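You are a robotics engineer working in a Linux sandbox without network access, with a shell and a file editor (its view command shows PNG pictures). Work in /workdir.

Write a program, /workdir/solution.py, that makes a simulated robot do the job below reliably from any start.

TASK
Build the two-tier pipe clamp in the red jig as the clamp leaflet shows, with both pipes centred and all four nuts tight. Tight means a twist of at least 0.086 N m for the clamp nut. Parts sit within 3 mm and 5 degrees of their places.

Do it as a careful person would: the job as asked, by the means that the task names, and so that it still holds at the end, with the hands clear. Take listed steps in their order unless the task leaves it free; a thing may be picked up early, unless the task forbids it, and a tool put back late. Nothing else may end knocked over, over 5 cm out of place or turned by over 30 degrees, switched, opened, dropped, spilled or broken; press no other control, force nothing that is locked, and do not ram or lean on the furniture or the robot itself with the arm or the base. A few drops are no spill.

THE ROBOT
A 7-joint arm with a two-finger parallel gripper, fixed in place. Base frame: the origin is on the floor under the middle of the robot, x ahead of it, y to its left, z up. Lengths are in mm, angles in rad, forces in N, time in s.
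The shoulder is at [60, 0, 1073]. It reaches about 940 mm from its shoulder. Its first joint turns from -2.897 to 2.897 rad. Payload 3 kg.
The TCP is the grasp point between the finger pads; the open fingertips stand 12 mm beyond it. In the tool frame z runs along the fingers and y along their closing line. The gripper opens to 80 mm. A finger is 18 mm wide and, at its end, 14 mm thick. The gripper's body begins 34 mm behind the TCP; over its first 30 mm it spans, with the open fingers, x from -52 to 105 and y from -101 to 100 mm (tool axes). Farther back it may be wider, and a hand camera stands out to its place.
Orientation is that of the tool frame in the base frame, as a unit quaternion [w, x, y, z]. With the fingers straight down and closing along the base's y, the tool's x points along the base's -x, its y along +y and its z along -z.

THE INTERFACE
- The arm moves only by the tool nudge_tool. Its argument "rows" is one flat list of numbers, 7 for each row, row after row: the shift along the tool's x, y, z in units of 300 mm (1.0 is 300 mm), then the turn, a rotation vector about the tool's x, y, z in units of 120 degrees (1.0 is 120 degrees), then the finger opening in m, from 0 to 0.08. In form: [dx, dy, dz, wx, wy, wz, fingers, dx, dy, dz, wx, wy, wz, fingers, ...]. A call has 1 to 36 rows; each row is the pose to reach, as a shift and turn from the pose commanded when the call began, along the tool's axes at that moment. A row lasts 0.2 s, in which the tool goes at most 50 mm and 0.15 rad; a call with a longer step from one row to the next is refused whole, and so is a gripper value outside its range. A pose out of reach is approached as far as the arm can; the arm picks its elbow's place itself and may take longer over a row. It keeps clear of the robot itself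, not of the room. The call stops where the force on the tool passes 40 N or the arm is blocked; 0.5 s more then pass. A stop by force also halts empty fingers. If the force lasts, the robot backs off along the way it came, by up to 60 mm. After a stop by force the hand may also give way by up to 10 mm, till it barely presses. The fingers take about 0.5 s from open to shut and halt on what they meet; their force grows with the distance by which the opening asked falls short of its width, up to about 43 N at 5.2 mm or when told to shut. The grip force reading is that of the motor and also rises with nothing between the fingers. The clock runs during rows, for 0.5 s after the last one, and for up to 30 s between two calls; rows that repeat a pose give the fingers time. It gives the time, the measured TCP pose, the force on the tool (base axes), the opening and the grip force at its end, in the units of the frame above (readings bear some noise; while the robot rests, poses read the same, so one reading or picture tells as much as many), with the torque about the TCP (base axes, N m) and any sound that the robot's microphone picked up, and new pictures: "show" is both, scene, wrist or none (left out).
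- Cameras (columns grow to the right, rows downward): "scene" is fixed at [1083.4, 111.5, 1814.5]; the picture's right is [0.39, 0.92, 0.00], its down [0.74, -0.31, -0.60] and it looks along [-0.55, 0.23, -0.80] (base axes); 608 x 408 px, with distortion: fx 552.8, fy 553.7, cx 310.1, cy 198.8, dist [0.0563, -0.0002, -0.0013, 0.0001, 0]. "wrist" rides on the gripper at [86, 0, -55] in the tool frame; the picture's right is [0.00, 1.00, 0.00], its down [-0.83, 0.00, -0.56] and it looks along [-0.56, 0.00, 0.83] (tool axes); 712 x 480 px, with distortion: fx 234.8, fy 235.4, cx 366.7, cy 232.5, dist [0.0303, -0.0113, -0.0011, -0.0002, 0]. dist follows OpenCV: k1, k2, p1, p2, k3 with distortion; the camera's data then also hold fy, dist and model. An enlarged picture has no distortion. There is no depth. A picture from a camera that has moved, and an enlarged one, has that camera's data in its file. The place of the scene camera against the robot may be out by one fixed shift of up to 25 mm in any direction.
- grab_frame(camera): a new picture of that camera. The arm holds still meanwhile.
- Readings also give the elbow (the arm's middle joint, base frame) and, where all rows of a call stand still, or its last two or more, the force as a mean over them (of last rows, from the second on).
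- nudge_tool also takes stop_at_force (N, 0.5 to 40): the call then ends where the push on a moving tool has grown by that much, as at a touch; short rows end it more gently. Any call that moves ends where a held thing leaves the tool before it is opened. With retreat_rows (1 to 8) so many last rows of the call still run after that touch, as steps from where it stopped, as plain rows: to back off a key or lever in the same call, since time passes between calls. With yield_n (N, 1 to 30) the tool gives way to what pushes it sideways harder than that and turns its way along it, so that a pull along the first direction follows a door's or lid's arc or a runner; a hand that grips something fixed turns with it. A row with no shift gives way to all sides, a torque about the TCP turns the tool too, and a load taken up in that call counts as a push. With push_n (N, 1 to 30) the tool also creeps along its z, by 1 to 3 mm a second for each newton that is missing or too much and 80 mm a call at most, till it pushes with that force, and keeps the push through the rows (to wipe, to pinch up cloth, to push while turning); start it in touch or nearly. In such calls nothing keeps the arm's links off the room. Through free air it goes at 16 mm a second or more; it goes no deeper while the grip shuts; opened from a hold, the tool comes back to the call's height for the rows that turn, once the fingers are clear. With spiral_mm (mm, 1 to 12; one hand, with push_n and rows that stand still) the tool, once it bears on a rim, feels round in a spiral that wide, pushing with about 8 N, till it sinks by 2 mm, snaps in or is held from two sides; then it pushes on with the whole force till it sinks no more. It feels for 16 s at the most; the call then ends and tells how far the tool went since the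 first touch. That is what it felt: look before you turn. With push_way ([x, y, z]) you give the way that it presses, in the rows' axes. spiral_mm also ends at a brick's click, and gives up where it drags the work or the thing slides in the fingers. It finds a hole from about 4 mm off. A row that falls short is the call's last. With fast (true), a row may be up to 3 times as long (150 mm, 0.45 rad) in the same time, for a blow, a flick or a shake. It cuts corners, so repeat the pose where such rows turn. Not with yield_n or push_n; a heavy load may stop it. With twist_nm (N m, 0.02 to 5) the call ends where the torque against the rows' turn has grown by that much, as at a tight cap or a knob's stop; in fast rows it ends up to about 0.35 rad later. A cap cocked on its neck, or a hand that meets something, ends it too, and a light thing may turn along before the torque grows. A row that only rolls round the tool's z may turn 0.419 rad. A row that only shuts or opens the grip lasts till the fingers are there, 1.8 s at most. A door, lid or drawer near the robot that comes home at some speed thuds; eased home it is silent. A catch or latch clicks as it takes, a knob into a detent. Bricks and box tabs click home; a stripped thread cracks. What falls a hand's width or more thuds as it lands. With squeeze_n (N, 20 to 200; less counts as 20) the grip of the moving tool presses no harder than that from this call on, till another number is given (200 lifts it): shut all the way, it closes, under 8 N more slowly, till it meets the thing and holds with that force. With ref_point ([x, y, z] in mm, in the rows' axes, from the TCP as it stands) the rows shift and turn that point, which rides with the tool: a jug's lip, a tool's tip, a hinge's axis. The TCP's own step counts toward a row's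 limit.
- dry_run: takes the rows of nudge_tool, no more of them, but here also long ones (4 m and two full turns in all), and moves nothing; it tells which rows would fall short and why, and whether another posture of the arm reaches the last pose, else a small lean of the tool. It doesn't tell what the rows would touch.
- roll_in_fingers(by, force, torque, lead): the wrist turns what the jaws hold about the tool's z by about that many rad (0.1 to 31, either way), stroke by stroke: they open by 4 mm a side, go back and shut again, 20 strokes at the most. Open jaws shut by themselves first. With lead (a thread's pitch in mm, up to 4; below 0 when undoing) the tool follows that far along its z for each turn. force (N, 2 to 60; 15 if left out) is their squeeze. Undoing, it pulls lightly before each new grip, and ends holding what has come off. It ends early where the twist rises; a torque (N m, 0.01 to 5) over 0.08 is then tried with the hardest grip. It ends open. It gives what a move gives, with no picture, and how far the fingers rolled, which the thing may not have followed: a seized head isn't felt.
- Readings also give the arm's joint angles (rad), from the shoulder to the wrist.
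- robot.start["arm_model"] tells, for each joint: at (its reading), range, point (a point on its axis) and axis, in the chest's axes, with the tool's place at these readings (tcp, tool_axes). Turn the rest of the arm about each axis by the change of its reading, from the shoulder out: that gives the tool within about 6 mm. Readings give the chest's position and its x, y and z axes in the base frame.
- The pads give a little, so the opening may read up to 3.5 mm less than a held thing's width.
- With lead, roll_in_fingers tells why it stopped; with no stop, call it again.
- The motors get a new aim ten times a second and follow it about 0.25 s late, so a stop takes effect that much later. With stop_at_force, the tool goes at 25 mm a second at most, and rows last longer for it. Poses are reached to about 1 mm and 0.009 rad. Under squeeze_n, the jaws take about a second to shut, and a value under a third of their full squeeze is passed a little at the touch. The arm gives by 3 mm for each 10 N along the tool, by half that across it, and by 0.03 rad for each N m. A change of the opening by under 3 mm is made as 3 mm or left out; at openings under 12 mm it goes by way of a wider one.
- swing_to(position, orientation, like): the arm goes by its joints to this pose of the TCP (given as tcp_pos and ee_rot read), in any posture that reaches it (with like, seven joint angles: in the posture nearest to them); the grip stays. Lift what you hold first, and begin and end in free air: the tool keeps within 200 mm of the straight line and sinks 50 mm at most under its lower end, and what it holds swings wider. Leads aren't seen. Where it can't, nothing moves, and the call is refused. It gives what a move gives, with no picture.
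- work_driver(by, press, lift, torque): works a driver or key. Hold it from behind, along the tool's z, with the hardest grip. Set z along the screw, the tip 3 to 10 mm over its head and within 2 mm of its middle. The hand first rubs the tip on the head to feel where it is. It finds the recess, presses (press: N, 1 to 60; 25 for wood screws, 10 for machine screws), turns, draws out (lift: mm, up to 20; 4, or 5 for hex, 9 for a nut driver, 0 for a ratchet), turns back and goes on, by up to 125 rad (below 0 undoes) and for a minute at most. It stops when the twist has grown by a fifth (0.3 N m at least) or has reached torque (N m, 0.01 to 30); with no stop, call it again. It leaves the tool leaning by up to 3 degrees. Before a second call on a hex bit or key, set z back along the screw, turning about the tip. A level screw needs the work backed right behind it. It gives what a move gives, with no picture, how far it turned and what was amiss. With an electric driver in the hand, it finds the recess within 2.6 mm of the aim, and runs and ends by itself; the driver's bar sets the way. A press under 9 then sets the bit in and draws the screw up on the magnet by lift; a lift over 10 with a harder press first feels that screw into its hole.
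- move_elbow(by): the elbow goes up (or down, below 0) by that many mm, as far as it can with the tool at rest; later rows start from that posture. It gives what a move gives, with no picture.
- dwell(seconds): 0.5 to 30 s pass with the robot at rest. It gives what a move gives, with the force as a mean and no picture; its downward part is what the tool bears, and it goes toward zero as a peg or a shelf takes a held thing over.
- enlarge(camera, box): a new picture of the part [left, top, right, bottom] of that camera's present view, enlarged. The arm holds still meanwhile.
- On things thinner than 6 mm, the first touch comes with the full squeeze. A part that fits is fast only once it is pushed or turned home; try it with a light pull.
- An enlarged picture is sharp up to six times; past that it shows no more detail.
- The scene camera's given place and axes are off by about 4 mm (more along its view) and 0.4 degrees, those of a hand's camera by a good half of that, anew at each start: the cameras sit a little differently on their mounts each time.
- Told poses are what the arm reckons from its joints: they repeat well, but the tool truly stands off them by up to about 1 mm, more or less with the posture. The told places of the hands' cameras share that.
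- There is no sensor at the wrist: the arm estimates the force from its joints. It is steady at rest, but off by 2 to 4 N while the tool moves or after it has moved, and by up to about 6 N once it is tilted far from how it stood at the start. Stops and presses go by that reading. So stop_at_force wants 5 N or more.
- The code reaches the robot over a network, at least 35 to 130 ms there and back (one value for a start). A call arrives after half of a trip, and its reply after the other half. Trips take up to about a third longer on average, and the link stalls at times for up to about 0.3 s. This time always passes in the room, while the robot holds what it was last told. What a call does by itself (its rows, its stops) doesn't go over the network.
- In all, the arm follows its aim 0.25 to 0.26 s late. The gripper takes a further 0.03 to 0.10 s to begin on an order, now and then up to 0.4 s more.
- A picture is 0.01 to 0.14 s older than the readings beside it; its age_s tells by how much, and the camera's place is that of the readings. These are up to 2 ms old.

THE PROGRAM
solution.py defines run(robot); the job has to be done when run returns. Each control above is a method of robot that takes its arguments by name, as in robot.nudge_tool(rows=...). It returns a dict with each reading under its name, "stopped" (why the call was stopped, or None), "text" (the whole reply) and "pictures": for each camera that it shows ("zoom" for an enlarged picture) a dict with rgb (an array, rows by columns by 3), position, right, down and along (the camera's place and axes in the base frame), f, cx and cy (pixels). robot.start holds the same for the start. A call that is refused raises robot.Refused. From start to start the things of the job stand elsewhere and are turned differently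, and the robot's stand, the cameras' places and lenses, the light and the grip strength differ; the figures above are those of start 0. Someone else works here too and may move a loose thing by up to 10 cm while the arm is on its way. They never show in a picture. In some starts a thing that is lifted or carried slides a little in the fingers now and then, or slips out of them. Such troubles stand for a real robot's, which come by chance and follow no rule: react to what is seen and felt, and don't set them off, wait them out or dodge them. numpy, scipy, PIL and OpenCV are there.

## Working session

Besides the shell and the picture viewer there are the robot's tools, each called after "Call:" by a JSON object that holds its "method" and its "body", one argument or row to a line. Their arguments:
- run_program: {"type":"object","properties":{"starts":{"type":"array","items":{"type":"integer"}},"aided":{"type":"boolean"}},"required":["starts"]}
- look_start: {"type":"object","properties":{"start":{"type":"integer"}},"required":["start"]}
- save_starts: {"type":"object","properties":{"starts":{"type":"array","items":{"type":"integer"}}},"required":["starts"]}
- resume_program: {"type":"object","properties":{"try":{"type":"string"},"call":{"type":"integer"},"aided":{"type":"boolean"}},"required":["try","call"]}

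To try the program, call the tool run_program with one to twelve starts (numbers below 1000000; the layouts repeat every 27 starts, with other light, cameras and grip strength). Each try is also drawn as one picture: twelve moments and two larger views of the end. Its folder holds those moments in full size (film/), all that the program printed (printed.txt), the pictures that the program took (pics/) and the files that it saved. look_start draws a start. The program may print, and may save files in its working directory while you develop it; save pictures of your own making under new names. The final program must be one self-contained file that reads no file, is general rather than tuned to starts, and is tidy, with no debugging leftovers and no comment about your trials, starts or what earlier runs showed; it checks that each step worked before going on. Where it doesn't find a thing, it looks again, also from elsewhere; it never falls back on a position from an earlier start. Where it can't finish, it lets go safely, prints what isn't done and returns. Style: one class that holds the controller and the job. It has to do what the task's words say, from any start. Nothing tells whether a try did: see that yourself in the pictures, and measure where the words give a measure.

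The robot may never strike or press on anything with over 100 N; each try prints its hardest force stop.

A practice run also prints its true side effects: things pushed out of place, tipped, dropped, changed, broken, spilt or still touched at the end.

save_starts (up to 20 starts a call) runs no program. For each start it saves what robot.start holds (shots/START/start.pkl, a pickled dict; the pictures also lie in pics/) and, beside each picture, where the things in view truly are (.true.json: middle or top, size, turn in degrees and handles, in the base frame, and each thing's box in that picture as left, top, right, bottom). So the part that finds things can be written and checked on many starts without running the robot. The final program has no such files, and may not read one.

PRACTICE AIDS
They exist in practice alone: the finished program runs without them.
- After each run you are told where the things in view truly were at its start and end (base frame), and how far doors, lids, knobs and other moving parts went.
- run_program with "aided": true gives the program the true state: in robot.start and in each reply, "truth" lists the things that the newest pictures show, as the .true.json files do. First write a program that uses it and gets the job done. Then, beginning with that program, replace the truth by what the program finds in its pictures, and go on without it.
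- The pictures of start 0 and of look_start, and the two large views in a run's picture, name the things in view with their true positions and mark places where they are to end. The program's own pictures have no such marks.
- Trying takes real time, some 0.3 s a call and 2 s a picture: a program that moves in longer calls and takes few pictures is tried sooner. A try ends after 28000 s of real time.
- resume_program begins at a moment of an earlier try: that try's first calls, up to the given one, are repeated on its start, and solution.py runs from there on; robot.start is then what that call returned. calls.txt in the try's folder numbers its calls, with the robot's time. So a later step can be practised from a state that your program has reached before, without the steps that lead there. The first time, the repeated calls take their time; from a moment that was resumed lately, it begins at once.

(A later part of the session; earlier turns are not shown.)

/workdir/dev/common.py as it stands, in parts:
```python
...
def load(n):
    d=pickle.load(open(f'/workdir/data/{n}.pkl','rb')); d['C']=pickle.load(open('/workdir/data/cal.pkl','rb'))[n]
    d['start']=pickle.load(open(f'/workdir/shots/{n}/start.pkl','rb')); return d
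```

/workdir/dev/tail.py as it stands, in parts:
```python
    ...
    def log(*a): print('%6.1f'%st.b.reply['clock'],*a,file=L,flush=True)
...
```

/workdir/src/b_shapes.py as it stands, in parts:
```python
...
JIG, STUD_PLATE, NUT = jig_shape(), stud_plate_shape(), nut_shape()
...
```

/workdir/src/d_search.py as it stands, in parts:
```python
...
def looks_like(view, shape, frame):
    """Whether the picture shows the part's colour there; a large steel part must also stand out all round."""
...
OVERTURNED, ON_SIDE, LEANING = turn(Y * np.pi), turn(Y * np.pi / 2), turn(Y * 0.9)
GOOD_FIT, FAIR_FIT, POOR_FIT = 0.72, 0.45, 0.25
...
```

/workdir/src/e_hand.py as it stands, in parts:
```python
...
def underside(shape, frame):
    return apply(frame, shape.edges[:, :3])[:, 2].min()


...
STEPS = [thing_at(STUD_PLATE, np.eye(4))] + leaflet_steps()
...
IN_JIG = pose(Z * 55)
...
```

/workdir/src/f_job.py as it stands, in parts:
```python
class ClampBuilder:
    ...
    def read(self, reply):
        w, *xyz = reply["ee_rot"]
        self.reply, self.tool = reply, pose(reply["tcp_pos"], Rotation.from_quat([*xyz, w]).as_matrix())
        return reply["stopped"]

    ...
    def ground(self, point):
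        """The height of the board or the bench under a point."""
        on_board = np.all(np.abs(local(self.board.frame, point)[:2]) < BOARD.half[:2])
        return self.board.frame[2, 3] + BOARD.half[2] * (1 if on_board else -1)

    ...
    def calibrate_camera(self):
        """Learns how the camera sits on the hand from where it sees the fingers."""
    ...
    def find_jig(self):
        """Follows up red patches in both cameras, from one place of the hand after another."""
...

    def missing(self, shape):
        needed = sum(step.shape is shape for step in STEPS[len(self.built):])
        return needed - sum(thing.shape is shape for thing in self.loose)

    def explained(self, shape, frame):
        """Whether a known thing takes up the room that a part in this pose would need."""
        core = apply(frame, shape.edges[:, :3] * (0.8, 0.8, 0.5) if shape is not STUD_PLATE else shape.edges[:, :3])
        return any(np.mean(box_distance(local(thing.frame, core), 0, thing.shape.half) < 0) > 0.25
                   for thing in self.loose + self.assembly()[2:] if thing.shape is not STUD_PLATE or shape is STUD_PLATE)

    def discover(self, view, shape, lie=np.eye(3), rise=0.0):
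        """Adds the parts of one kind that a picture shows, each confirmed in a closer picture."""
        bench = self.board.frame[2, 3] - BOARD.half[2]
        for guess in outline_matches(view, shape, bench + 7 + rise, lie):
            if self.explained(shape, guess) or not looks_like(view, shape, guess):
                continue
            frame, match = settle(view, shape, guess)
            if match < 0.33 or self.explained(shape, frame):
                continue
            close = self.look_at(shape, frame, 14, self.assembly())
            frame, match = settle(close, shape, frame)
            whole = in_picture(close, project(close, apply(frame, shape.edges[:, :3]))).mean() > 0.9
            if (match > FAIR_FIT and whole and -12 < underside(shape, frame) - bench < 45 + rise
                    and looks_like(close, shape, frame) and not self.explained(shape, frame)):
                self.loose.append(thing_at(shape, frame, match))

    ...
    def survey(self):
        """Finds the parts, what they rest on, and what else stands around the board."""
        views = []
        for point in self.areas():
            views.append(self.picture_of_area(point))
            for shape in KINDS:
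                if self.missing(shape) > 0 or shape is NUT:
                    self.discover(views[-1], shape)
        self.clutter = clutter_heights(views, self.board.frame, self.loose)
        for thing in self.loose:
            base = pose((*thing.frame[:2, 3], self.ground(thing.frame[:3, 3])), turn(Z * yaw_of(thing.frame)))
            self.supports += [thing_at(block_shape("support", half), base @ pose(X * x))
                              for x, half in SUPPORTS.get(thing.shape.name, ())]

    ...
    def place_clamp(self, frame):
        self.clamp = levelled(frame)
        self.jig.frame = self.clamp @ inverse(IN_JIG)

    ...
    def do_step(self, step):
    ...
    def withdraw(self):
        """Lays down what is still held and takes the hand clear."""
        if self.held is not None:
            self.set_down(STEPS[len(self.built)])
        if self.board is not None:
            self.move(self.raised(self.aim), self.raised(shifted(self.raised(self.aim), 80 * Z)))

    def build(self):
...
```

```bash
cd /workdir && sed -n 330,660p src/f_job.py
```

```text
            raise RuntimeError(f"the {held.shape.name} has left the fingers")
        view = self.look_at(held.shape, self.tool @ held.frame, 10)
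        view.camera, view.screens[0].frame = inverse(self.tool) @ view.camera, np.eye(4)
        options = dict(slack=GRIPPED, reaches=np.array((3, 2, 1.2, 0.7, 0.4)) * (0.6 if held.shape is NUT else 1))
        frame, match = fit(view, held.shape, held.frame, **options)
        if match < GOOD_FIT:
            step = 2 if held.shape is NUT else 4
            slips = product((0, -step, step, -2 * step, 2 * step), (0, step, 2 * step), (0, -0.2, 0.2))
            guesses = [frame] + [pose((x, 0, z), turn(Y * pitch)) @ held.frame for x, z, pitch in slips]
            frame, match = best_fit(view, held.shape, guesses, **options)
        if match > 0.35:
            held.frame = upright(held.shape, frame, -Z)
        return match > 0.35

    # ------------------------------------------------------------ planning

    def plan_fitting(self, step, grip, width):
        """The best way to put a part that is held like this in its place: its pose there, how far above that it
        is let go, and a cost. None if there is no way."""
        shape, seat, options = step.shape, self.clamp @ step.frame, []
        grip = upright(shape, grip, -Z)
        if shape is NUT and (abs(grip[0, 3]) > 1.5 or -grip[2, 2] < np.cos(0.08) or grip[2, 3] < 8.5):
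            return None
        free_fall = 0 if shape.round or shape is NUT or shape is STUD_PLATE else 38 - step.frame[2, 3] + shape.half[2]
        for yaw in np.arange(0, 6.28, shape.period):
            place = step.frame @ pose(rotation=turn(Z * yaw))
            tool = self.clamp @ place @ inverse(grip)
            if self.strain(tool) == np.inf or tool[2, 2] > -0.85:
                continue
            if shape is NUT:
                options.append(Record(place=place, fall=0, cost=abs(self.wrist_turn(tool) - 1.7)))
                continue
            hand = apply(tool, np.vstack([hand_shape(width + spare).points for spare in (0, RELEASE)]))
            things, fall = [self.board] + self.assembly(), None
            for lift in np.arange(0, min(free_fall, 60) + 1, 3)[::-1]:
                if gaps(hand + Z * lift, things, 3).min() < 1:
                    break
                fall = lift
            if fall is not None:
                faces_out = tool[:3, 0] @ (seat[:3, 3] - self.clamp[:3, 3]) > 25
                options.append(Record(place=place, fall=fall, cost=fall / 15 + self.effort(tool) + 0.5 * faces_out))
        return min(options, key=lambda option: option.cost, default=None)

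    def plan_grasp(self, part, step):
        """The best grasp; one that lets the part go straight to its place is much preferred."""
        up = step.frame[2, :3] if part.shape.sided else Z
        options = list(grasps(part.shape, part.frame, up))
        for grasp in options:
            grasp.cost += self.effort(grasp.tool) + 0.5 * (apart(grasp.tool, self.aim)[1] > 0.15)
            grasp.cost += 8 * sum(np.all(apart(grasp.tool, spoilt) < np.array((8, 0.15))) for spoilt in self.spoilt_grasps)
        best, things, fittings = Record(cost=np.inf), self.things(), {}
        for grasp in sorted(options, key=lambda option: option.cost)[:300]:
            if grasp.cost >= best.cost:
                break
            grasp.opening = min(grasp.width + 14, WIDE_OPEN)
            hand = apply(grasp.tool, hand_shape(grasp.opening).points)
            way = [hand, hand - 12 * grasp.tool[:3, 2], hand - STAND_OFF * grasp.tool[:3, 2], hand + 30 * Z]
            grasp.cost += self.crowding(np.vstack(way), things)
            if grasp.cost < best.cost:
                grip = inverse(grasp.tool) @ part.frame
                key = grasp.width, *np.round(grip[:3, 2:], 2).ravel()
                if key not in fittings:
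                    fittings[key] = self.plan_fitting(step, grip, grasp.width)
                grasp.cost += 8 if fittings[key] is None else 0
                best = min(best, grasp, key=lambda option: option.cost)
        if best.cost == np.inf:
            raise RuntimeError(f"the hand cannot get at the {part.shape.name}")
        return best

    def plan_setting_down(self, step):
        """The pose of the hand that lays the held part on a free spot, as nearly the right way up as it can."""
        shape, grip, things = self.held.shape, self.held.frame, self.things()
        spots = apply(self.board.frame, level_grid((-370, -125), (380, 130), 18, 0).reshape(-1, 3))
        spots[:, 2] = [self.ground(spot) for spot in spots]
        room = np.min([thing.shape.distance(local(thing.frame, spots + 4 * Z)) for thing in things[1:]], axis=0)
        costs = (0.2 * np.maximum(shape.half.max() + 25 - room, 0) + norm(spots - self.aim[:3, 3]) / 300
                 + 0.1 * np.maximum(190 - norm(spots - self.jig.frame[:3, 3]), 0)
                 + 0.05 * np.maximum(np.abs(norm((spots - self.shoulder)[:, :2]) - 550) - 170, 0))
        best = Record(cost=np.inf)
        for spot, spot_cost in sorted(zip(spots, costs), key=lambda option: option[1])[:120]:
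            for yaw, share in product(np.arange(12) * np.pi / 6 + yaw_of(self.board.frame), np.linspace(0, 0.9, 7)):
                flat = turn(Z * yaw) @ step.frame[:3, :3] @ grip[:3, :3].T
                eased = turn_vector(swing(flat[:, 2], -Z)) * share
                lie = pose(spot, turn(eased) @ turn(Z * yaw) @ step.frame[:3, :3])
                lie = shifted(lie, Z * (spot[2] + 1 - underside(shape, lie)))
                tool = lie @ inverse(grip)
                cost = spot_cost + 12 * norm(eased) + self.effort(tool)
                if cost < best.cost and tool[2, 2] < -0.6:
                    border = corners(shape, lie, 6)
                    if all(self.ground(corner) == spot[2] for corner in border) and not self.intrusion(border):
                        cost += self.crowding(apply(tool, hand_shape(self.held.width + RELEASE).points), things)
                        cost += self.crowding(apply(lie, shape.edges[:, :3] * (1.4, 1.4, 1)) + 8 * Z, things[1:])
                        best = min(best, Record(cost=cost, tool=tool), key=lambda option: option.cost)
            if best.cost < spot_cost + 5:
                break
        if best.cost == np.inf:
            raise RuntimeError(f"there is no room to lay the {shape.name} down")
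        return best.tool

    # ------------------------------------------------------------ handling

    def choose(self, step):
        """The known part that suits the step best; a missing one is searched for unless one lies the right way up."""
        def cost(part):
            wrong_way = part.shape.sided and part.frame[2, 2] * step.frame[2, 2] < 0.5
            return 10 * wrong_way + 5 * (part.match < 0.55) + norm(part.frame[:3, 3] - self.clamp[:3, 3]) / 300

        def parts():
            return [part for part in self.loose if part.shape is step.shape]

        while self.missing(step.shape) > 0 and min(map(cost, parts()), default=np.inf) > 10:
            self.search(step.shape, self.aim[:3, 3])
        return min(parts(), key=cost)

    def forget(self, part):
        self.loose = [thing for thing in self.loose if thing is not part]

    def take(self, part, step):
        """Looks at a part from close by till the hand is ready over it, and grips it."""
        grasp = self.plan_grasp(part, step)
        for _ in range(4):
            self.spoilt_grasps.append(grasp.tool)
            self.move(self.raised(self.aim))
            self.opening = grasp.opening
            self.travel(grasp.tool @ pose(Z * -STAND_OFF))
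            self.spoilt_grasps.pop()
            self.forget(part)
            view = self.look_at(part.shape, part.frame, 16, self.assembly() + self.loose)
            frame, match = settle(view, part.shape, part.frame)
            if match < FAIR_FIT:
                if self.missing(part.shape) > 0:
                    self.search(part.shape, part.frame[:3, 3])
                raise RuntimeError(f"the {part.shape.name} was no longer where it had been seen")
            part.frame, part.match = frame, match
            self.loose.append(part)
            grasp = self.plan_grasp(part, step)
            if np.all(apart(self.aim, grasp.tool @ pose(Z * -STAND_OFF)) < np.array((16, 0.25))):
                break
        else:
            self.travel(grasp.tool @ pose(Z * -STAND_OFF))
        self.spoilt_grasps.append(grasp.tool)
        self.move_exactly(grasp.tool @ pose(Z * -min(part.shape.half[2] + 10, 22)))
        if self.feel_way(grasp.tool @ inverse(self.tool) @ self.aim) > 2.5:
            self.move(grasp.tool @ pose(Z * -STAND_OFF))
            raise RuntimeError(f"the hand met something on its way to the {part.shape.name}")
        self.set_fingers(0.0)
        if abs(self.reply["finger_gap"] - grasp.width + 1) > 3:
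            self.set_fingers(grasp.opening)
            raise RuntimeError(f"the fingers missed the {part.shape.name}")
        self.spoilt_grasps.pop()
        self.forget(part)
        grip = inverse(self.tool) @ part.frame
        self.held = Record(shape=part.shape, frame=shifted(grip, -Y * grip[1, 3]), width=grasp.width)
        self.move(shifted(self.aim, 12 * Z), self.raised(shifted(self.aim, 12 * Z)))

    def let_go(self):
        """Opens the fingers just clear of the held part; tells where it was."""
        frame = self.tool @ self.held.frame
        self.set_fingers(min(self.held.width + RELEASE, WIDE_OPEN))
        self.held = None
        return frame

    def set_down(self, step):
        """Lays the held part on a free spot, from where it can be taken in a better way."""
        target = self.plan_setting_down(step)
        self.travel(shifted(target, 12 * Z))
        self.feel_way(target, 6.0)
        frame = levelled(upright(step.shape, self.let_go()))
        drop = underside(step.shape, frame) - self.ground(frame[:3, 3])
        self.loose.append(thing_at(step.shape, shifted(frame, -drop * Z)))

    def hover(self, step):
        """Holds the part right over its place, measuring both; gives the plan, or None if the grip will not do."""
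        plan = self.plan_fitting(step, self.held.frame, self.held.width)
        for first in (True, False, False, False):
            if plan is None:
                return None
            top = STUD_PLATE.half[2] if self.built else JIG.half[2] - IN_JIG[2, 3]
            lift = Z * (top + 20 - underside(step.shape, step.frame))
            target = shifted(self.clamp @ plan.place @ inverse(self.held.frame), lift)
            if not first and np.all(apart(self.tool, target) < np.array((5, 0.06))):
                return plan
            self.travel(target)
            if not self.measure_load():
                return None
            if not self.measure_clamp():
                self.set_down(step)
                self.find_clamp()
                raise RuntimeError("the jig was no longer where it had been seen")
            plan = self.plan_fitting(step, self.held.frame, self.held.width)
        return None

    def lower(self, step, plan):
        """Lowers the held part to where it is let go, feeling for the way in if it lands on a rim."""
        seated = self.clamp @ plan.place @ inverse(self.held.frame)
        on_studs = step.shape is not STUD_PLATE and not step.shape.round
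        entry = STUD_PLATE.half[2] - underside(step.shape, step.frame) if on_studs else 12
        self.move_exactly(shifted(seated, Z * (entry + 4)))
        target = shifted(seated, Z * (entry - 3 if step.shape is NUT else plan.fall))
        short = self.feel_way(target @ inverse(self.tool) @ self.aim, 6.0 if step.shape is NUT else 8.0)
        if short > (3.5 if step.shape is NUT else 2.0) and not step.shape.round:
            if self.tool[2, 3] - seated[2, 3] > entry - 3 or not on_studs:
                self.send([self.aim] * 2, push_n=8, spiral_mm=3, push_way=(-self.aim[2, :3]).tolist())
            if on_studs and step.shape is not NUT:
                self.feel_way(shifted(self.aim, Z * min(target[2, 3] - self.tool[2, 3], 0)), 12.0)
        height = self.tool[2, 3] - seated[2, 3]
        if height > (entry + 0.7 if step.shape is NUT else max(entry - 8, plan.fall + 1) if on_studs else 8):
            raise RuntimeError(f"the {step.shape.name} did not go in")

    def is_seated(self, step):
        """Looks whether the part sits in its place; if it is seen close to it, it counts as a loose part again."""
        self.move(self.raised(shifted(self.aim, 30 * Z)))
        for again in (False, True):
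            if again:
                self.view_from_above(self.clamp[:3, 3], 200, yaw_of(self.aim[:3, :3] @ DOWN) + np.arange(1.5, 5, 0.5))
            if not self.measure_clamp():
                continue
            seat = self.clamp @ step.frame
            view = self.look_at(step.shape, seat, 12, self.assembly())
            frame, match = fit(view, step.shape, seat, LEVEL if step.shape.round else FREE)
            if match < FAIR_FIT:
                guesses = [shifted(seat, Z * rise) for rise in range(5, 30, 5)]
                frame, match = best_fit(view, step.shape, guesses + [seat @ pose(X * x) for x in (-10, -5, 5, 10)])
            frame = upright(step.shape, frame)
            askew = tilt_of(frame) if step.shape is NUT else apart(frame, seat)[1]
            if match > 0.35 and apart(frame, seat)[0] < 2.0 and askew < (0.15 if step.shape is NUT else 0.05):
                return True
            if again and match > FAIR_FIT and not self.explained(step.shape, frame):
                self.loose.append(thing_at(step.shape, frame))
        return False

    def roll(self, angle, advance, **options):
        """Turns the hand about its own axis while it goes along it."""
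        shares = np.linspace(0, 1, int(abs(angle) / 0.419) + 2)[1:]
        rows = [(0, 0, advance * share / 300, 0, 0, angle * share / np.radians(120), self.opening / 1000)
                for share in shares]
        stopped = self.read(self.robot.nudge_tool(rows=np.ravel(rows).tolist(), **options))
        self.aim = self.tool if stopped else self.aim @ pose(Z * advance, turn(Z * angle))
        return stopped

    def screw_down(self):
        """Runs the held nut most of the way down in long strokes, and then draws it tight."""
        stroke = 4 * np.pi / 3
        advance = THREAD_PITCH * stroke / (2 * np.pi)
        self.held = None
        for _ in range(int((NUT_TRAVEL - 1) / advance)):
            if self.opening:
                self.set_fingers(0.0)
            stopped = self.roll(stroke, advance, twist_nm=NUT_TORQUE)
            self.set_fingers(27.0)
            if stopped:
                break
            self.roll(-stroke, 0.0)
        for _ in range(4):
            stopped = self.read(self.robot.roll_in_fingers(by=12, lead=THREAD_PITCH, torque=NUT_TORQUE))
            self.aim, self.opening = self.tool, self.reply["finger_gap"]
            if stopped and "torque" in stopped:
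                return
        raise RuntimeError("the nut did not draw tight")

    # ------------------------------------------------------------ the job

    def try_step(self, step):
        if self.held is None:
            self.take(self.choose(step), step)
        plan = self.hover(step) if self.measure_load() else None
        if plan is None:
            self.set_down(step)
            raise RuntimeError(f"the {step.shape.name} could not be fitted as it was held")
        self.lower(step, plan)
        if step.shape is NUT:
            self.screw_down()
        else:
            self.let_go()
        if not self.is_seated(step):
            raise RuntimeError(f"the {step.shape.name} does not sit in its place")

    def recover(self, step):
        """Lifts the hand clear; a part that is neither held nor known any more is searched for at once."""
        where = self.tool[:3, 3]
        self.send(self.between(self.aim, self.raised(self.aim), 20))
        if self.held is not None and self.reply["finger_gap"] < self.held.width - 4.5:
            self.held = None
            self.search(step.shape, where)

    def do_step(self, step):
        self.spoilt_grasps = []
        for tries_left in reversed(range(8)):
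            try:
                self.try_step(step)
                self.built.append(step)
                return
            except (RuntimeError, self.robot.Refused):
                if not tries_left:
                    raise
            self.recover(step)

    def withdraw(self):
        """Lays down what is still held and takes the hand clear."""
        if self.held is not None:
            self.set_down(STEPS[len(self.built)])
        if self.board is not None:
            self.move(self.raised(self.aim), self.raised(shifted(self.raised(self.aim), 80 * Z)))

    def build(self):
        try:
            self.calibrate_camera()
            self.find_jig()
            self.place_clamp(self.jig.frame @ IN_JIG)
            self.survey()
            for step in STEPS:
                self.do_step(step)
        except (RuntimeError, self.robot.Refused) as trouble:
            print(f"Stopped: {trouble}. Not fitted: {', '.join(step.shape.name for step in STEPS[len(self.built):])}.")
        try:
            self.withdraw()
        except (RuntimeError, self.robot.Refused) as trouble:
            print(f"The hand is not clear: {trouble}.")


def run(robot):
    ClampBuilder(robot).build()
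```

```bash
cd /workdir && cat dev/mk.sh dev/tail.py dev/m_first.py dev/common.py; cat runs/015_start15/log.txt | tail -60; ls runs/015_start15
```

```text
#!/bin/bash
# mk.sh final | dev [modefile]
cd /workdir; cat src/*.py > solution.py
if [ "$1" != final ]; then cat dev/tail.py $2 >> solution.py; fi
python3 -c "import solution" && wc -l solution.py


# ---- development wrapper (never part of the final program)
import pickle as _pk, time as _tm, traceback as _tb
def _overlay(view,items):
    im=np.ascontiguousarray(np.clip(255*(view.rgb/255.)**0.7,0,255).astype(np.uint8))
    for shape,frame in items:
        for p in visible_edges(view,shape,frame)[1]: cv2.circle(im,(int(p[0]*16),int(p[1]*16)),18,(0,255,255),-1,cv2.LINE_AA,4)
    return im
def run(robot):
    np.set_printoptions(precision=1,suppress=True,linewidth=200)
    L=open('log.txt','w'); B=ClampBuilder; G=globals(); st=Record(n=0,depth=0,b=None,setbacks=[])
    def log(*a): print('%6.1f'%st.b.reply['clock'],*a,file=L,flush=True)
    def P(f,ref=None):
        f=f if ref is None else inverse(ref)@f
        return '%s y%.1f t%.1f'%(f[:3,3],np.degrees(np.arctan2(f[1,0],f[0,0])),np.degrees(tilt_of(f)))
    class R:
        start=robot.start; Refused=robot.Refused
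        def __getattr__(s,k):
            def f(**a):
                r=getattr(robot,k)(**a); o={x:y for x,y in a.items() if x!='rows'}
                if k not in('enlarge','grab_frame') and (r['stopped'] or set(o)-{'stop_at_force'}):
                    log('   call',k,o,'->',r['stopped'],'t',r['clock'],'tcp',r['tcp_pos'],'F',r['wrist_force'],'T',r['ft_torque'],'gap',r['finger_gap'],'q7',r['joint angles'][6])
                if 'sound' in r.get('text','') or 'heard' in r.get('text',''): log('   SOUND',[l for l in r['text'].split('\n') if 'sound' in l or 'heard' in l])
                return r
            return f
    def wrapfit(name):
        f=G[name]
        def g(view,shape,guess,*a,**k):
            if name=='best_fit': guess=list(guess)
            st.depth+=1
            try: r=f(view,shape,guess,*a,**k)
            finally: st.depth-=1
            if not st.depth and hasattr(view,'n') and not getattr(view,'area',0):
                g0=guess[0] if name=='best_fit' else guess; nm=getattr(shape,'name','fingers')
                log('  v%d'%view.n,name,nm,'m%.2f'%r[1],'d',r[0][:3,3]-g0[:3,3],'a%.1f'%np.degrees(apart(r[0],g0)[1]),'at',P(r[0]))
                cv2.imwrite('v%03d.jpg'%view.n,_overlay(view,[(shape,r[0])])[:,:,::-1],[1,80])
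                _pk.dump(dict(png=cv2.imencode('.jpg',view.rgb,[1,97,cv2.IMWRITE_JPEG_SAMPLING_FACTOR,cv2.IMWRITE_JPEG_SAMPLING_FACTOR_444])[1],camera=view.camera,focal=view.focal,centre=view.centre,shape=nm,guess=g0,result=r,
                    screens=[(getattr(t.shape,'name',None) or (t.shape.half[1]-29)*2,t.frame) for t in view.screens]),open('v%03d.pkl'%view.n,'wb'))
            return r
        G[name]=g
    for n in('fit','best_fit','settle'): wrapfit(n)
    def after(name,fn=None):
        f=getattr(B,name)
        def g(s,*a,**k):
            t=_tm.process_time()
            try: r=f(s,*a,**k)
            except Exception as e:
                if name=='try_step': log('SETBACK',repr(e)); st.setbacks.append('%d:%s'%(len(s.built),str(e)[:70]))
                raise
            if fn: fn(s,r,_tm.process_time()-t,*a)
            return r
        setattr(B,name,g)
    def looked(s,v,t,*a): st.n+=1; v.n=st.n
    def area(s,v,t,p): v.area=1; log(' area v%d'%v.n,local(s.board.frame,p)); cv2.imwrite('v%03d.jpg'%v.n,v.rgb[:,:,::-1])
    def surveyed(s,r,t):
        log('SURVEY cpu %.1f'%t,{k.name:s.missing(k) for k in KINDS if s.missing(k)},'jig',P(s.jig.frame),'board',P(s.board.frame))
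        for x in s.loose: log('   ',x.shape.name,P(x.frame,s.board.frame),'m%.2f'%x.match)
        _pk.dump(dict(loose=[(x.shape.name,x.frame,x.match) for x in s.loose],jig=s.jig.frame,board=s.board.frame,clutter=s.clutter.astype(np.float16),correction=s.correction),open('survey.pkl','wb'))
    after('look',looked); after('picture_of_area',area); after('survey',surveyed); after('try_step')
    after('plan_grasp',lambda s,g,t,p,step: log(' grasp',p.shape.name,P(p.frame,s.board.frame),'grip',P(inverse(g.tool)@p.frame),'w',g.width,'askew %.2f cost %.1f wt %.1f cpu %.1f'%(g.askew,g.cost,s.wrist_turn(g.tool),t)))
    after('plan_setting_down',lambda s,g,t,step: log(' set down',P(g@s.held.frame,s.board.frame),'cpu %.1f'%t))
    after('take',lambda s,r,t,*a: log(' taken gap',s.reply['finger_gap'],'q',np.array(s.reply['joint angles'])))
    after('feel_way',lambda s,r,t,*a: log('  felt short %.1f'%r,'F',s.reply['wrist_force']))
    after('lower',lambda s,r,t,step,plan: log(' lowered',P(s.tool@s.held.frame,s.clamp@step.frame),'fall',plan.fall,'F',s.reply['wrist_force']))
    after('do_step',lambda s,r,t,step: log('DONE',len(s.built),step.shape.name,'cpu %.1f real %d'%(t,_tm.time()-t0)))
    t0=_tm.time(); st.b=b=B(R())
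    try: MODE(b,log)
    except Exception: log(_tb.format_exc()); print(_tb.format_exc()[-600:])
    print('built',len(b.built),'real',int(_tm.time()-t0),st.setbacks)
def MODE(b,log): b.build()
def MODE(b,log):
    del STEPS[40:]
    b.calibrate_camera(); b.find_jig(); b.place_clamp(b.jig.frame@IN_JIG); b.survey()
    for s in STEPS[:4]: b.do_step(s)
    b.withdraw()
import sys,pickle,time,glob,os; sys.path.insert(0,'/workdir/dev'); sys.path.insert(0,'/workdir/tmp')
os.environ['OMP_NUM_THREADS']=os.environ['OPENBLAS_NUM_THREADS']='1'
src=''.join(open(f).read() for f in sorted(glob.glob('/workdir/src/*.py')))
if not os.path.exists('/workdir/tmp/lib.py') or open('/workdir/tmp/lib.py').read()!=src: open('/workdir/tmp/lib.py','w').write(src)
import numpy as np, lib as S, cv2
from lib import *
from draw import overlay
from show import sheet
cv2.setNumThreads(1)
np.set_printoptions(precision=2,suppress=True,linewidth=200)
def load(n):
    d=pickle.load(open(f'/workdir/data/{n}.pkl','rb')); d['C']=pickle.load(open('/workdir/data/cal.pkl','rb'))[n]
    d['start']=pickle.load(open(f'/workdir/shots/{n}/start.pkl','rb')); return d
  78.6  grasp green half shell [ -23.6 -172.    12.6] y113.0 t14.3 grip [0. 0. 6.] y-180.0 t180.0 w 70 askew 0.00 cost 1.5 wt 0.2 cpu 0.1
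  83.2   felt short 0.0 F [-0.1, -0.6, -0.8]
  86.2  taken gap 69.2 q [-0.7  0.5  1.5  2.6 -0.9  0.5 -0.4]
  86.2   v54 fit green half shell m0.85 d [-0.2  0.1  0.5] a0.3 at [0.  0.1 6.1] y179.6 t179.9
  89.8   v55 fit green half shell m0.80 d [0.5 0.  0.3] a0.5 at [0.5 0.1 6.5] y179.8 t179.7
  89.8   v56 fit stud plate m0.72 d [ 0.6 -1.   0.3] a0.1 at [302.2 559.2 815. ] y3.9 t0.1
  89.8   v56 best_fit stud plate m0.72 d [0. 0. 0.] a0.0 at [302.2 559.2 815. ] y3.9 t0.1
  96.5   felt short 0.0 F [-1.1, -0.8, -0.7]
  96.5  lowered [ 0.5 -0.2 41.7] y0.4 t0.2 fall 42 F [-1.1, -0.8, -0.7]
  98.4   v57 fit stud plate m0.63 d [-0.2  0.  -0.2] a0.1 at [302.  559.2 814.8] y3.8 t0.0
  98.4   v57 best_fit stud plate m0.63 d [-0.  0. -0.] a0.0 at [302.  559.3 814.8] y3.8 t0.1
  98.4   v58 fit green half shell m0.84 d [ 0.6  0.1 -0.2] a0.7 at [352.5 562.7 781.6] y3.1 t0.3
  98.4 DONE 2 green half shell cpu 1.1 real 133
  98.4  grasp green half shell [-336.7  -19.9    5.6] y-6.0 t0.0 grip [0. 0. 6.] y0.0 t180.0 w 70 askew 0.00 cost 2.0 wt 0.6 cpu 0.1
 105.9   v59 settle green half shell m0.91 d [ 0.2 -0.6  0.1] a0.0 at [-33.9 517.8 750.2] y-2.2 t0.0
 105.9  grasp green half shell [-336.5  -20.5    5.7] y-6.0 t0.0 grip [-0.  0.  6.] y0.0 t180.0 w 70 askew 0.00 cost 0.8 wt 0.6 cpu 0.1
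 110.8   felt short 0.0 F [-1.6, -0.4, 1.2]
 113.6  taken gap 69.2 q [ 0.5  0.8  1.3  2.2 -1.   1.  -0.7]
 113.6   v60 fit green half shell m0.76 d [0.2 0.5 0.2] a0.2 at [-0.4  0.5  6. ] y0.0 t179.8
 116.6   v61 fit green half shell m0.77 d [ 0.1 -0.3  0.1] a0.4 at [-0.3  0.2  6.1] y0.3 t179.9
 116.6   v62 fit stud plate m0.77 d [-0.1 -0.2  0.4] a0.1 at [301.9 559.1 815.2] y3.9 t0.0
 123.3   felt short 0.0 F [-0.5, -0.6, -0.8]
 123.3  lowered [ 0.3  0.1 41.9] y0.0 t0.4 fall 42 F [-0.5, -0.6, -0.8]
 125.2   v63 fit stud plate m0.64 d [ 0.2 -0.3 -0.2] a0.0 at [302.1 558.8 815. ] y3.9 t0.0
 125.2   v63 best_fit stud plate m0.65 d [-0. -0. -0.] a0.0 at [302.1 558.8 815. ] y3.9 t0.1
 125.2   v64 fit green half shell m0.87 d [-0.8 -0.6  0.1] a0.4 at [251.5 554.8 782.1] y3.7 t0.4
 125.2 DONE 3 green half shell cpu 0.9 real 160
 125.2  grasp thick pipe [428.  -58.3  36.1] y1.4 t3.6 grip [-12.   0.   6.] y180.0 t145.6 w 25.0 askew 0.00 cost 5.6 wt -1.3 cpu 0.6
 133.6   v65 settle thick pipe m0.12 d [-6.1 -8.3  7. ] a3.6 at [725.4 522.9 787.6] y5.8 t0.0
 135.9 SETBACK TypeError("can't multiply sequence by non-int of type 'numpy.bool'")
 135.9 Traceback (most recent call last):
  File "solution.py", line 1383, in run
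    try: MODE(b,log)
         ~~~~^^^^^^^
  File "solution.py", line 1390, in MODE
    for s in STEPS[:4]: b.do_step(s)
                        ~~~~~~~~~^^^
  File "solution.py", line 1362, in g
    try: r=f(s,*a,**k)
           ~^^^^^^^^^^
  File "solution.py", line 1283, in do_step
    self.try_step(step)
    ~~~~~~~~~~~~~^^^^^^
  File "solution.py", line 1362, in g
    try: r=f(s,*a,**k)
           ~^^^^^^^^^^
  File "solution.py", line 1258, in try_step
    self.take(self.choose(step), step)
    ~~~~~~~~~^^^^^^^^^^^^^^^^^^^^^^^^^
  File "solution.py", line 1362, in g
    try: r=f(s,*a,**k)
           ~^^^^^^^^^^
  File "solution.py", line 1125, in take
    self.search(part.shape, part.frame[:3, 3])
    ~~~~~~~~~~~^^^^^^^^^^^^^^^^^^^^^^^^^^^^^^^
  File "solution.py", line 941, in search
    lies = [np.eye(3)] + [ON_SIDE] * (shape.half.max() < 40) + [LEANING] * (shape is NUT)
                         ~~~~~~~~~~^~~~~~~~~~~~~~~~~~~~~~~~~
TypeError: can't multiply sequence by non-int of type 'numpy.bool'

calls.txt
film
film.png
log.txt
pics
printed.txt
solution.py
survey.pkl
v001.jpg
v001.pkl
v002.jpg
v002.pkl
v003.jpg
v004.jpg
v004.pkl
v005.jpg
v005.pkl
v006.jpg
v006.pkl
v007.jpg
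v007.pkl
v008.jpg
v009.jpg
v009.pkl
v010.jpg
v010.pkl
v011.jpg
v011.pkl
v012.jpg
v012.pkl
v013.jpg
v013.pkl
v014.jpg
v014.pkl
v015.jpg
v015.pkl
v016.jpg
v016.pkl
v017.jpg
v017.pkl
v018.jpg
v018.pkl
v019.jpg
v019.pkl
v020.jpg
v021.jpg
v021.pkl
v022.jpg
v022.pkl
v023.jpg
v023.pkl
v024.jpg
v024.pkl
v025.jpg
v025.pkl
v026.jpg
v026.pkl
v027.jpg
v027.pkl
v028.jpg
v028.pkl
v029.jpg
v030.jpg
v030.pkl
v031.jpg
v031.pkl
v032.jpg
v032.pkl
v033.jpg
v033.pkl
v034.jpg
v034.pkl
v035.jpg
v035.pkl
v036.jpg
v036.pkl
v037.jpg
v038.jpg
v038.pkl
v039.jpg
v039.pkl
v040.jpg
v040.pkl
v041.jpg
v042.jpg
v042.pkl
v043.jpg
v043.pkl
v044.jpg
v044.pkl
v045.jpg
v045.pkl
v046.jpg
v046.pkl
v047.jpg
v047.pkl
v048.jpg
v048.pkl
v049.jpg
v049.pkl
v050.jpg
v050.pkl
v051.jpg
v051.pkl
v052.jpg
v052.pkl
v053.jpg
v053.pkl
v054.jpg
v054.pkl
v055.jpg
v055.pkl
v056.jpg
v056.pkl
v057.jpg
v057.pkl
v058.jpg
v058.pkl
v059.jpg
v059.pkl
v060.jpg
v060.pkl
v061.jpg
v061.pkl
v062.jpg
v062.pkl
v063.jpg
v063.pkl
v064.jpg
v064.pkl
v065.jpg
v065.pkl
```

```bash
cd /workdir && grep -n -A26 SURVEY runs/015_start15/log.txt; grep -n "pipe" runs/015_start15/log.txt | head -30; python3 -c "
import json;d=json.load(open('shots/15/pics/000_scene.true.json'))
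print(d if isinstance(d,dict) and len(str(d))<200 else [(t['name'],t.get('middle') or t.get('top')) for t in (d if isinstance(d,list) else d['things'])])"
```

```text
45:  49.0 SURVEY cpu 20.9 {} jig [301.6 560.2 760. ] y3.8 t0.0 board [300.5 560.7 744.5] y3.8 t0.0
46-  49.0     green half shell [-132.8   -6.2   15. ] y180.0 t180.0 m0.88
47-  49.0     black half shell [-326.    87.4    5.1] y102.0 t0.0 m0.83
48-  49.0     black half shell [-192.7   98.8   13. ] y180.0 t180.0 m0.91
49-  49.0     black half shell [-132.7   98.8   13. ] y180.0 t180.0 m0.91
50-  49.0     stud plate [  1.7 109.2  62.5] y-0.1 t0.0 m0.67
51-  49.0     thin pipe [191.7 109.1  12.7] y-0.0 t0.0 m0.80
52-  49.0     nut [268.   66.4  10.1] y53.0 t0.0 m0.77
53-  49.0     nut [355.4  11.3   0.5] y-1.3 t0.0 m0.68
54-  49.0     gold spacer plate [ 196.6 -110.6   14.2] y0.0 t0.0 m0.84
55-  49.0     gold spacer plate [ 136.8 -110.6   14.8] y0.0 t0.0 m0.89
56-  49.0     silver cover plate [137.  -10.9  16.9] y0.0 t0.0 m0.92
57-  49.0     silver cover plate [196.8 -10.9  16.8] y0.0 t0.0 m0.93
58-  49.0     thick pipe [428.  -58.3  36.1] y1.4 t3.6 m0.46
59-  49.0     nut [ 329.2 -125.2   -0.2] y-0.7 t8.7 m0.81
60-  49.0     green half shell [ -24.4 -171.3   12.3] y113.0 t14.6 m0.87
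61-  49.0     nut [ 154.8 -193.9    0.5] y18.0 t0.0 m0.71
62-  49.0     green half shell [-253.8 -110.4   15.1] y180.0 t180.0 m0.86
63-  49.0     green half shell [-336.7  -19.9    5.6] y-6.0 t0.0 m0.87
64-  49.0     black half shell [-199.6   -5.2   12. ] y111.6 t0.0 m0.87
65-  49.0  grasp stud plate [  1.7 109.2  62.5] y-0.1 t0.0 grip [-10.   -0.  -39.7] y180.0 t180.0 w 60 askew 0.00 cost 1.7 wt -2.0 cpu 0.1
66-  55.0   v45 settle stud plate m0.57 d [ 0.3 -0.2  0.4] a0.1 at [295.2 669.5 807.4] y3.9 t0.0
67-  55.0  grasp stud plate [  2.  108.9  62.9] y0.1 t0.0 grip [-10.    0.  -39.7] y180.0 t180.0 w 60 askew 0.00 cost 0.9 wt -2.0 cpu 0.0
68-  60.1   felt short 0.0 F [-0.8, -0.9, 0.7]
69-  62.7  taken gap 59.8 q [ 0.7  0.9  0.6  1.5 -0.6  0.9  1.5]
70-  62.7   v46 fit stud plate m0.86 d [ 0.2 -0.2  0.2] a0.2 at [ -9.6  -0.2 -39.8] y-179.8 t179.5
71-  64.4   v47 fit stud plate m0.92 d [-0.1  0.5  0.5] a0.1 at [ -9.7   0.4 -39.3] y-179.8 t179.5
13:  21.8   v13 settle thick pipe m0.26 d [-0.3  2.3 -7.9] a0.1 at [318.6 731.6 756.3] y3.7 t0.0
14:  21.8   v14 settle thick pipe m0.32 d [-0.6 -1.6  4.5] a0.0 at [450.5 684.3 753.3] y3.8 t0.0
15:  21.8   v15 settle thick pipe m0.40 d [ 2.  -1.3  3.1] a1.6 at [486.4 687.  751.2] y3.8 t0.0
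16:  21.8   v16 settle thick pipe m0.23 d [-1.7 -2.8  4.5] a0.1 at [459.9 819.  781.5] y60.8 t0.0
17:  21.8   v17 settle thin pipe m0.60 d [ 7.3  0.8 -6.9] a0.1 at [507.4 694.9 705.2] y3.9 t0.0
18:  21.8   v18 settle thin pipe m0.35 d [-0.2 -1.2  2. ] a0.2 at [448.1 679.9 758.5] y3.8 t0.0
22:  30.4   v22 settle thick pipe m0.29 d [ 0.2 -0.1 -0.6] a0.2 at [488.8 674.5 763.2] y5.2 t0.0
23:  30.4   v23 settle thick pipe m0.26 d [-1.6 -2.4  3.3] a0.0 at [435.2 734.8 762. ] y3.7 t0.0
24:  30.4   v24 settle thin pipe m0.80 d [ 0.2 -0.2 -0.1] a0.0 at [484.4 682.4 757.1] y3.8 t0.0
34:  37.4   v34 settle thick pipe m0.46 d [-0.1  0.3  1.2] a0.4 at [731.4 531.2 780.6] y5.2 t3.6
51:  49.0     thin pipe [191.7 109.1  12.7] y-0.0 t0.0 m0.80
58:  49.0     thick pipe [428.  -58.3  36.1] y1.4 t3.6 m0.46
113: 125.2  grasp thick pipe [428.  -58.3  36.1] y1.4 t3.6 grip [-12.   0.   6.] y180.0 t145.6 w 25.0 askew 0.00 cost 5.6 wt -1.3 cpu 0.6
114: 133.6   v65 settle thick pipe m0.12 d [-6.1 -8.3  7. ] a3.6 at [725.4 522.9 787.6] y5.8 t0.0
[('red clamp jig', None), ('stud plate', None), ('green half shell', None), ('green half shell', None), ('thick steel pipe', None), ('green half shell', None), ('green half shell', None), ('gold spacer plate', None), ('gold spacer plate', None), ('black half shell', None), ('black half shell', None), ('thin steel pipe', None), ('black half shell', None), ('black half shell', None), ('silver cover plate', None), ('silver cover plate', None)]
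```

View /workdir/runs/015_start15/v065.jpg

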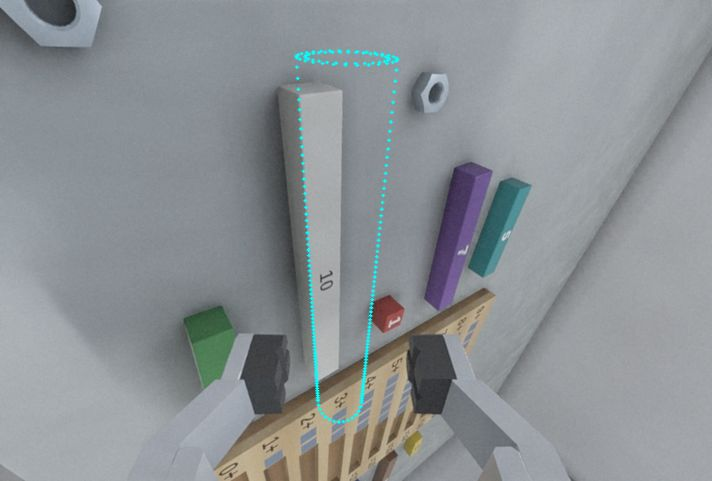

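```bash
cd /workdir && python3 - <<'E'
import re
p='src/f_job.py'; s=open(p).read()
s=s.replace('''        lies = [np.eye(3)] + [ON_SIDE] * (shape.half.max() < 40) + [LEANING] * (shape is NUT)
''','''        lies = (np.eye(3), ON_SIDE, LEANING)[:3 if shape is NUT else 2 if shape.half.max() < 40 else 1]
''')
s=s.replace('''    def missing(self, shape):
        needed = sum(step.shape is shape for step in STEPS[len(self.built):])
        return needed - sum(thing.shape is shape for thing in self.loose)
''','''    def missing(self, shape, match=0.0):
        needed = sum(step.shape is shape for step in STEPS[len(self.built):])
        return needed - sum(thing.shape is shape and thing.match > match for thing in self.loose)
''')
s=s.replace('''            if (match > FAIR_FIT and whole and -12 < underside(shape, frame) - bench < 45 + rise
                    and looks_like(close, shape, frame) and not self.explained(shape, frame)):
''','''            rests = bench - 10 < underside(shape, frame) < self.ground(frame[:3, 3]) + 17 + 1.2 * rise
            if (match > FAIR_FIT and whole and rests and looks_like(close, shape, frame)
                    and not self.explained(shape, frame)):
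''')
s=s.replace("if self.missing(shape) > 0 or shape is NUT:","if self.missing(shape, 0.6) > 0 or shape is NUT:")
open(p,'w').write(s)
p='dev/tail.py'; s=open(p).read()
s=s.replace("""st.setbacks.append('%d:%s'%(len(s.built),str(e)[:70]))
""","""st.setbacks.append('%d:%s'%(len(s.built),str(e)[:70]))
                if name=='try_step' and len(st.setbacks)>=MAXSET: raise KeyboardInterrupt
""")
s=s.replace("""    except Exception: log(""","""    except KeyboardInterrupt: log('ABORTED'); print('aborted')
    except Exception: log(""")
s=s.replace("""                r=getattr(robot,k)(**a);""","""                if _tm.time()-t0>MAXREAL: raise KeyboardInterrupt
                r=getattr(robot,k)(**a);""")
s=s.replace("def MODE(b,log): b.build()","MAXSET,MAXREAL=7,4000\ndef MODE(b,log): b.build()")
open(p,'w').write(s)
E
cat > dev/m_first.py <<'E'
MAXSET=4
def MODE(b,log):
    b.calibrate_camera(); b.find_jig(); b.place_clamp(b.jig.frame@IN_JIG); b.survey()
    for s in STEPS[:8]: b.do_step(s)
    b.withdraw()
E
dev/mk.sh dev dev/m_first.py
```

```text
1396 solution.py
```

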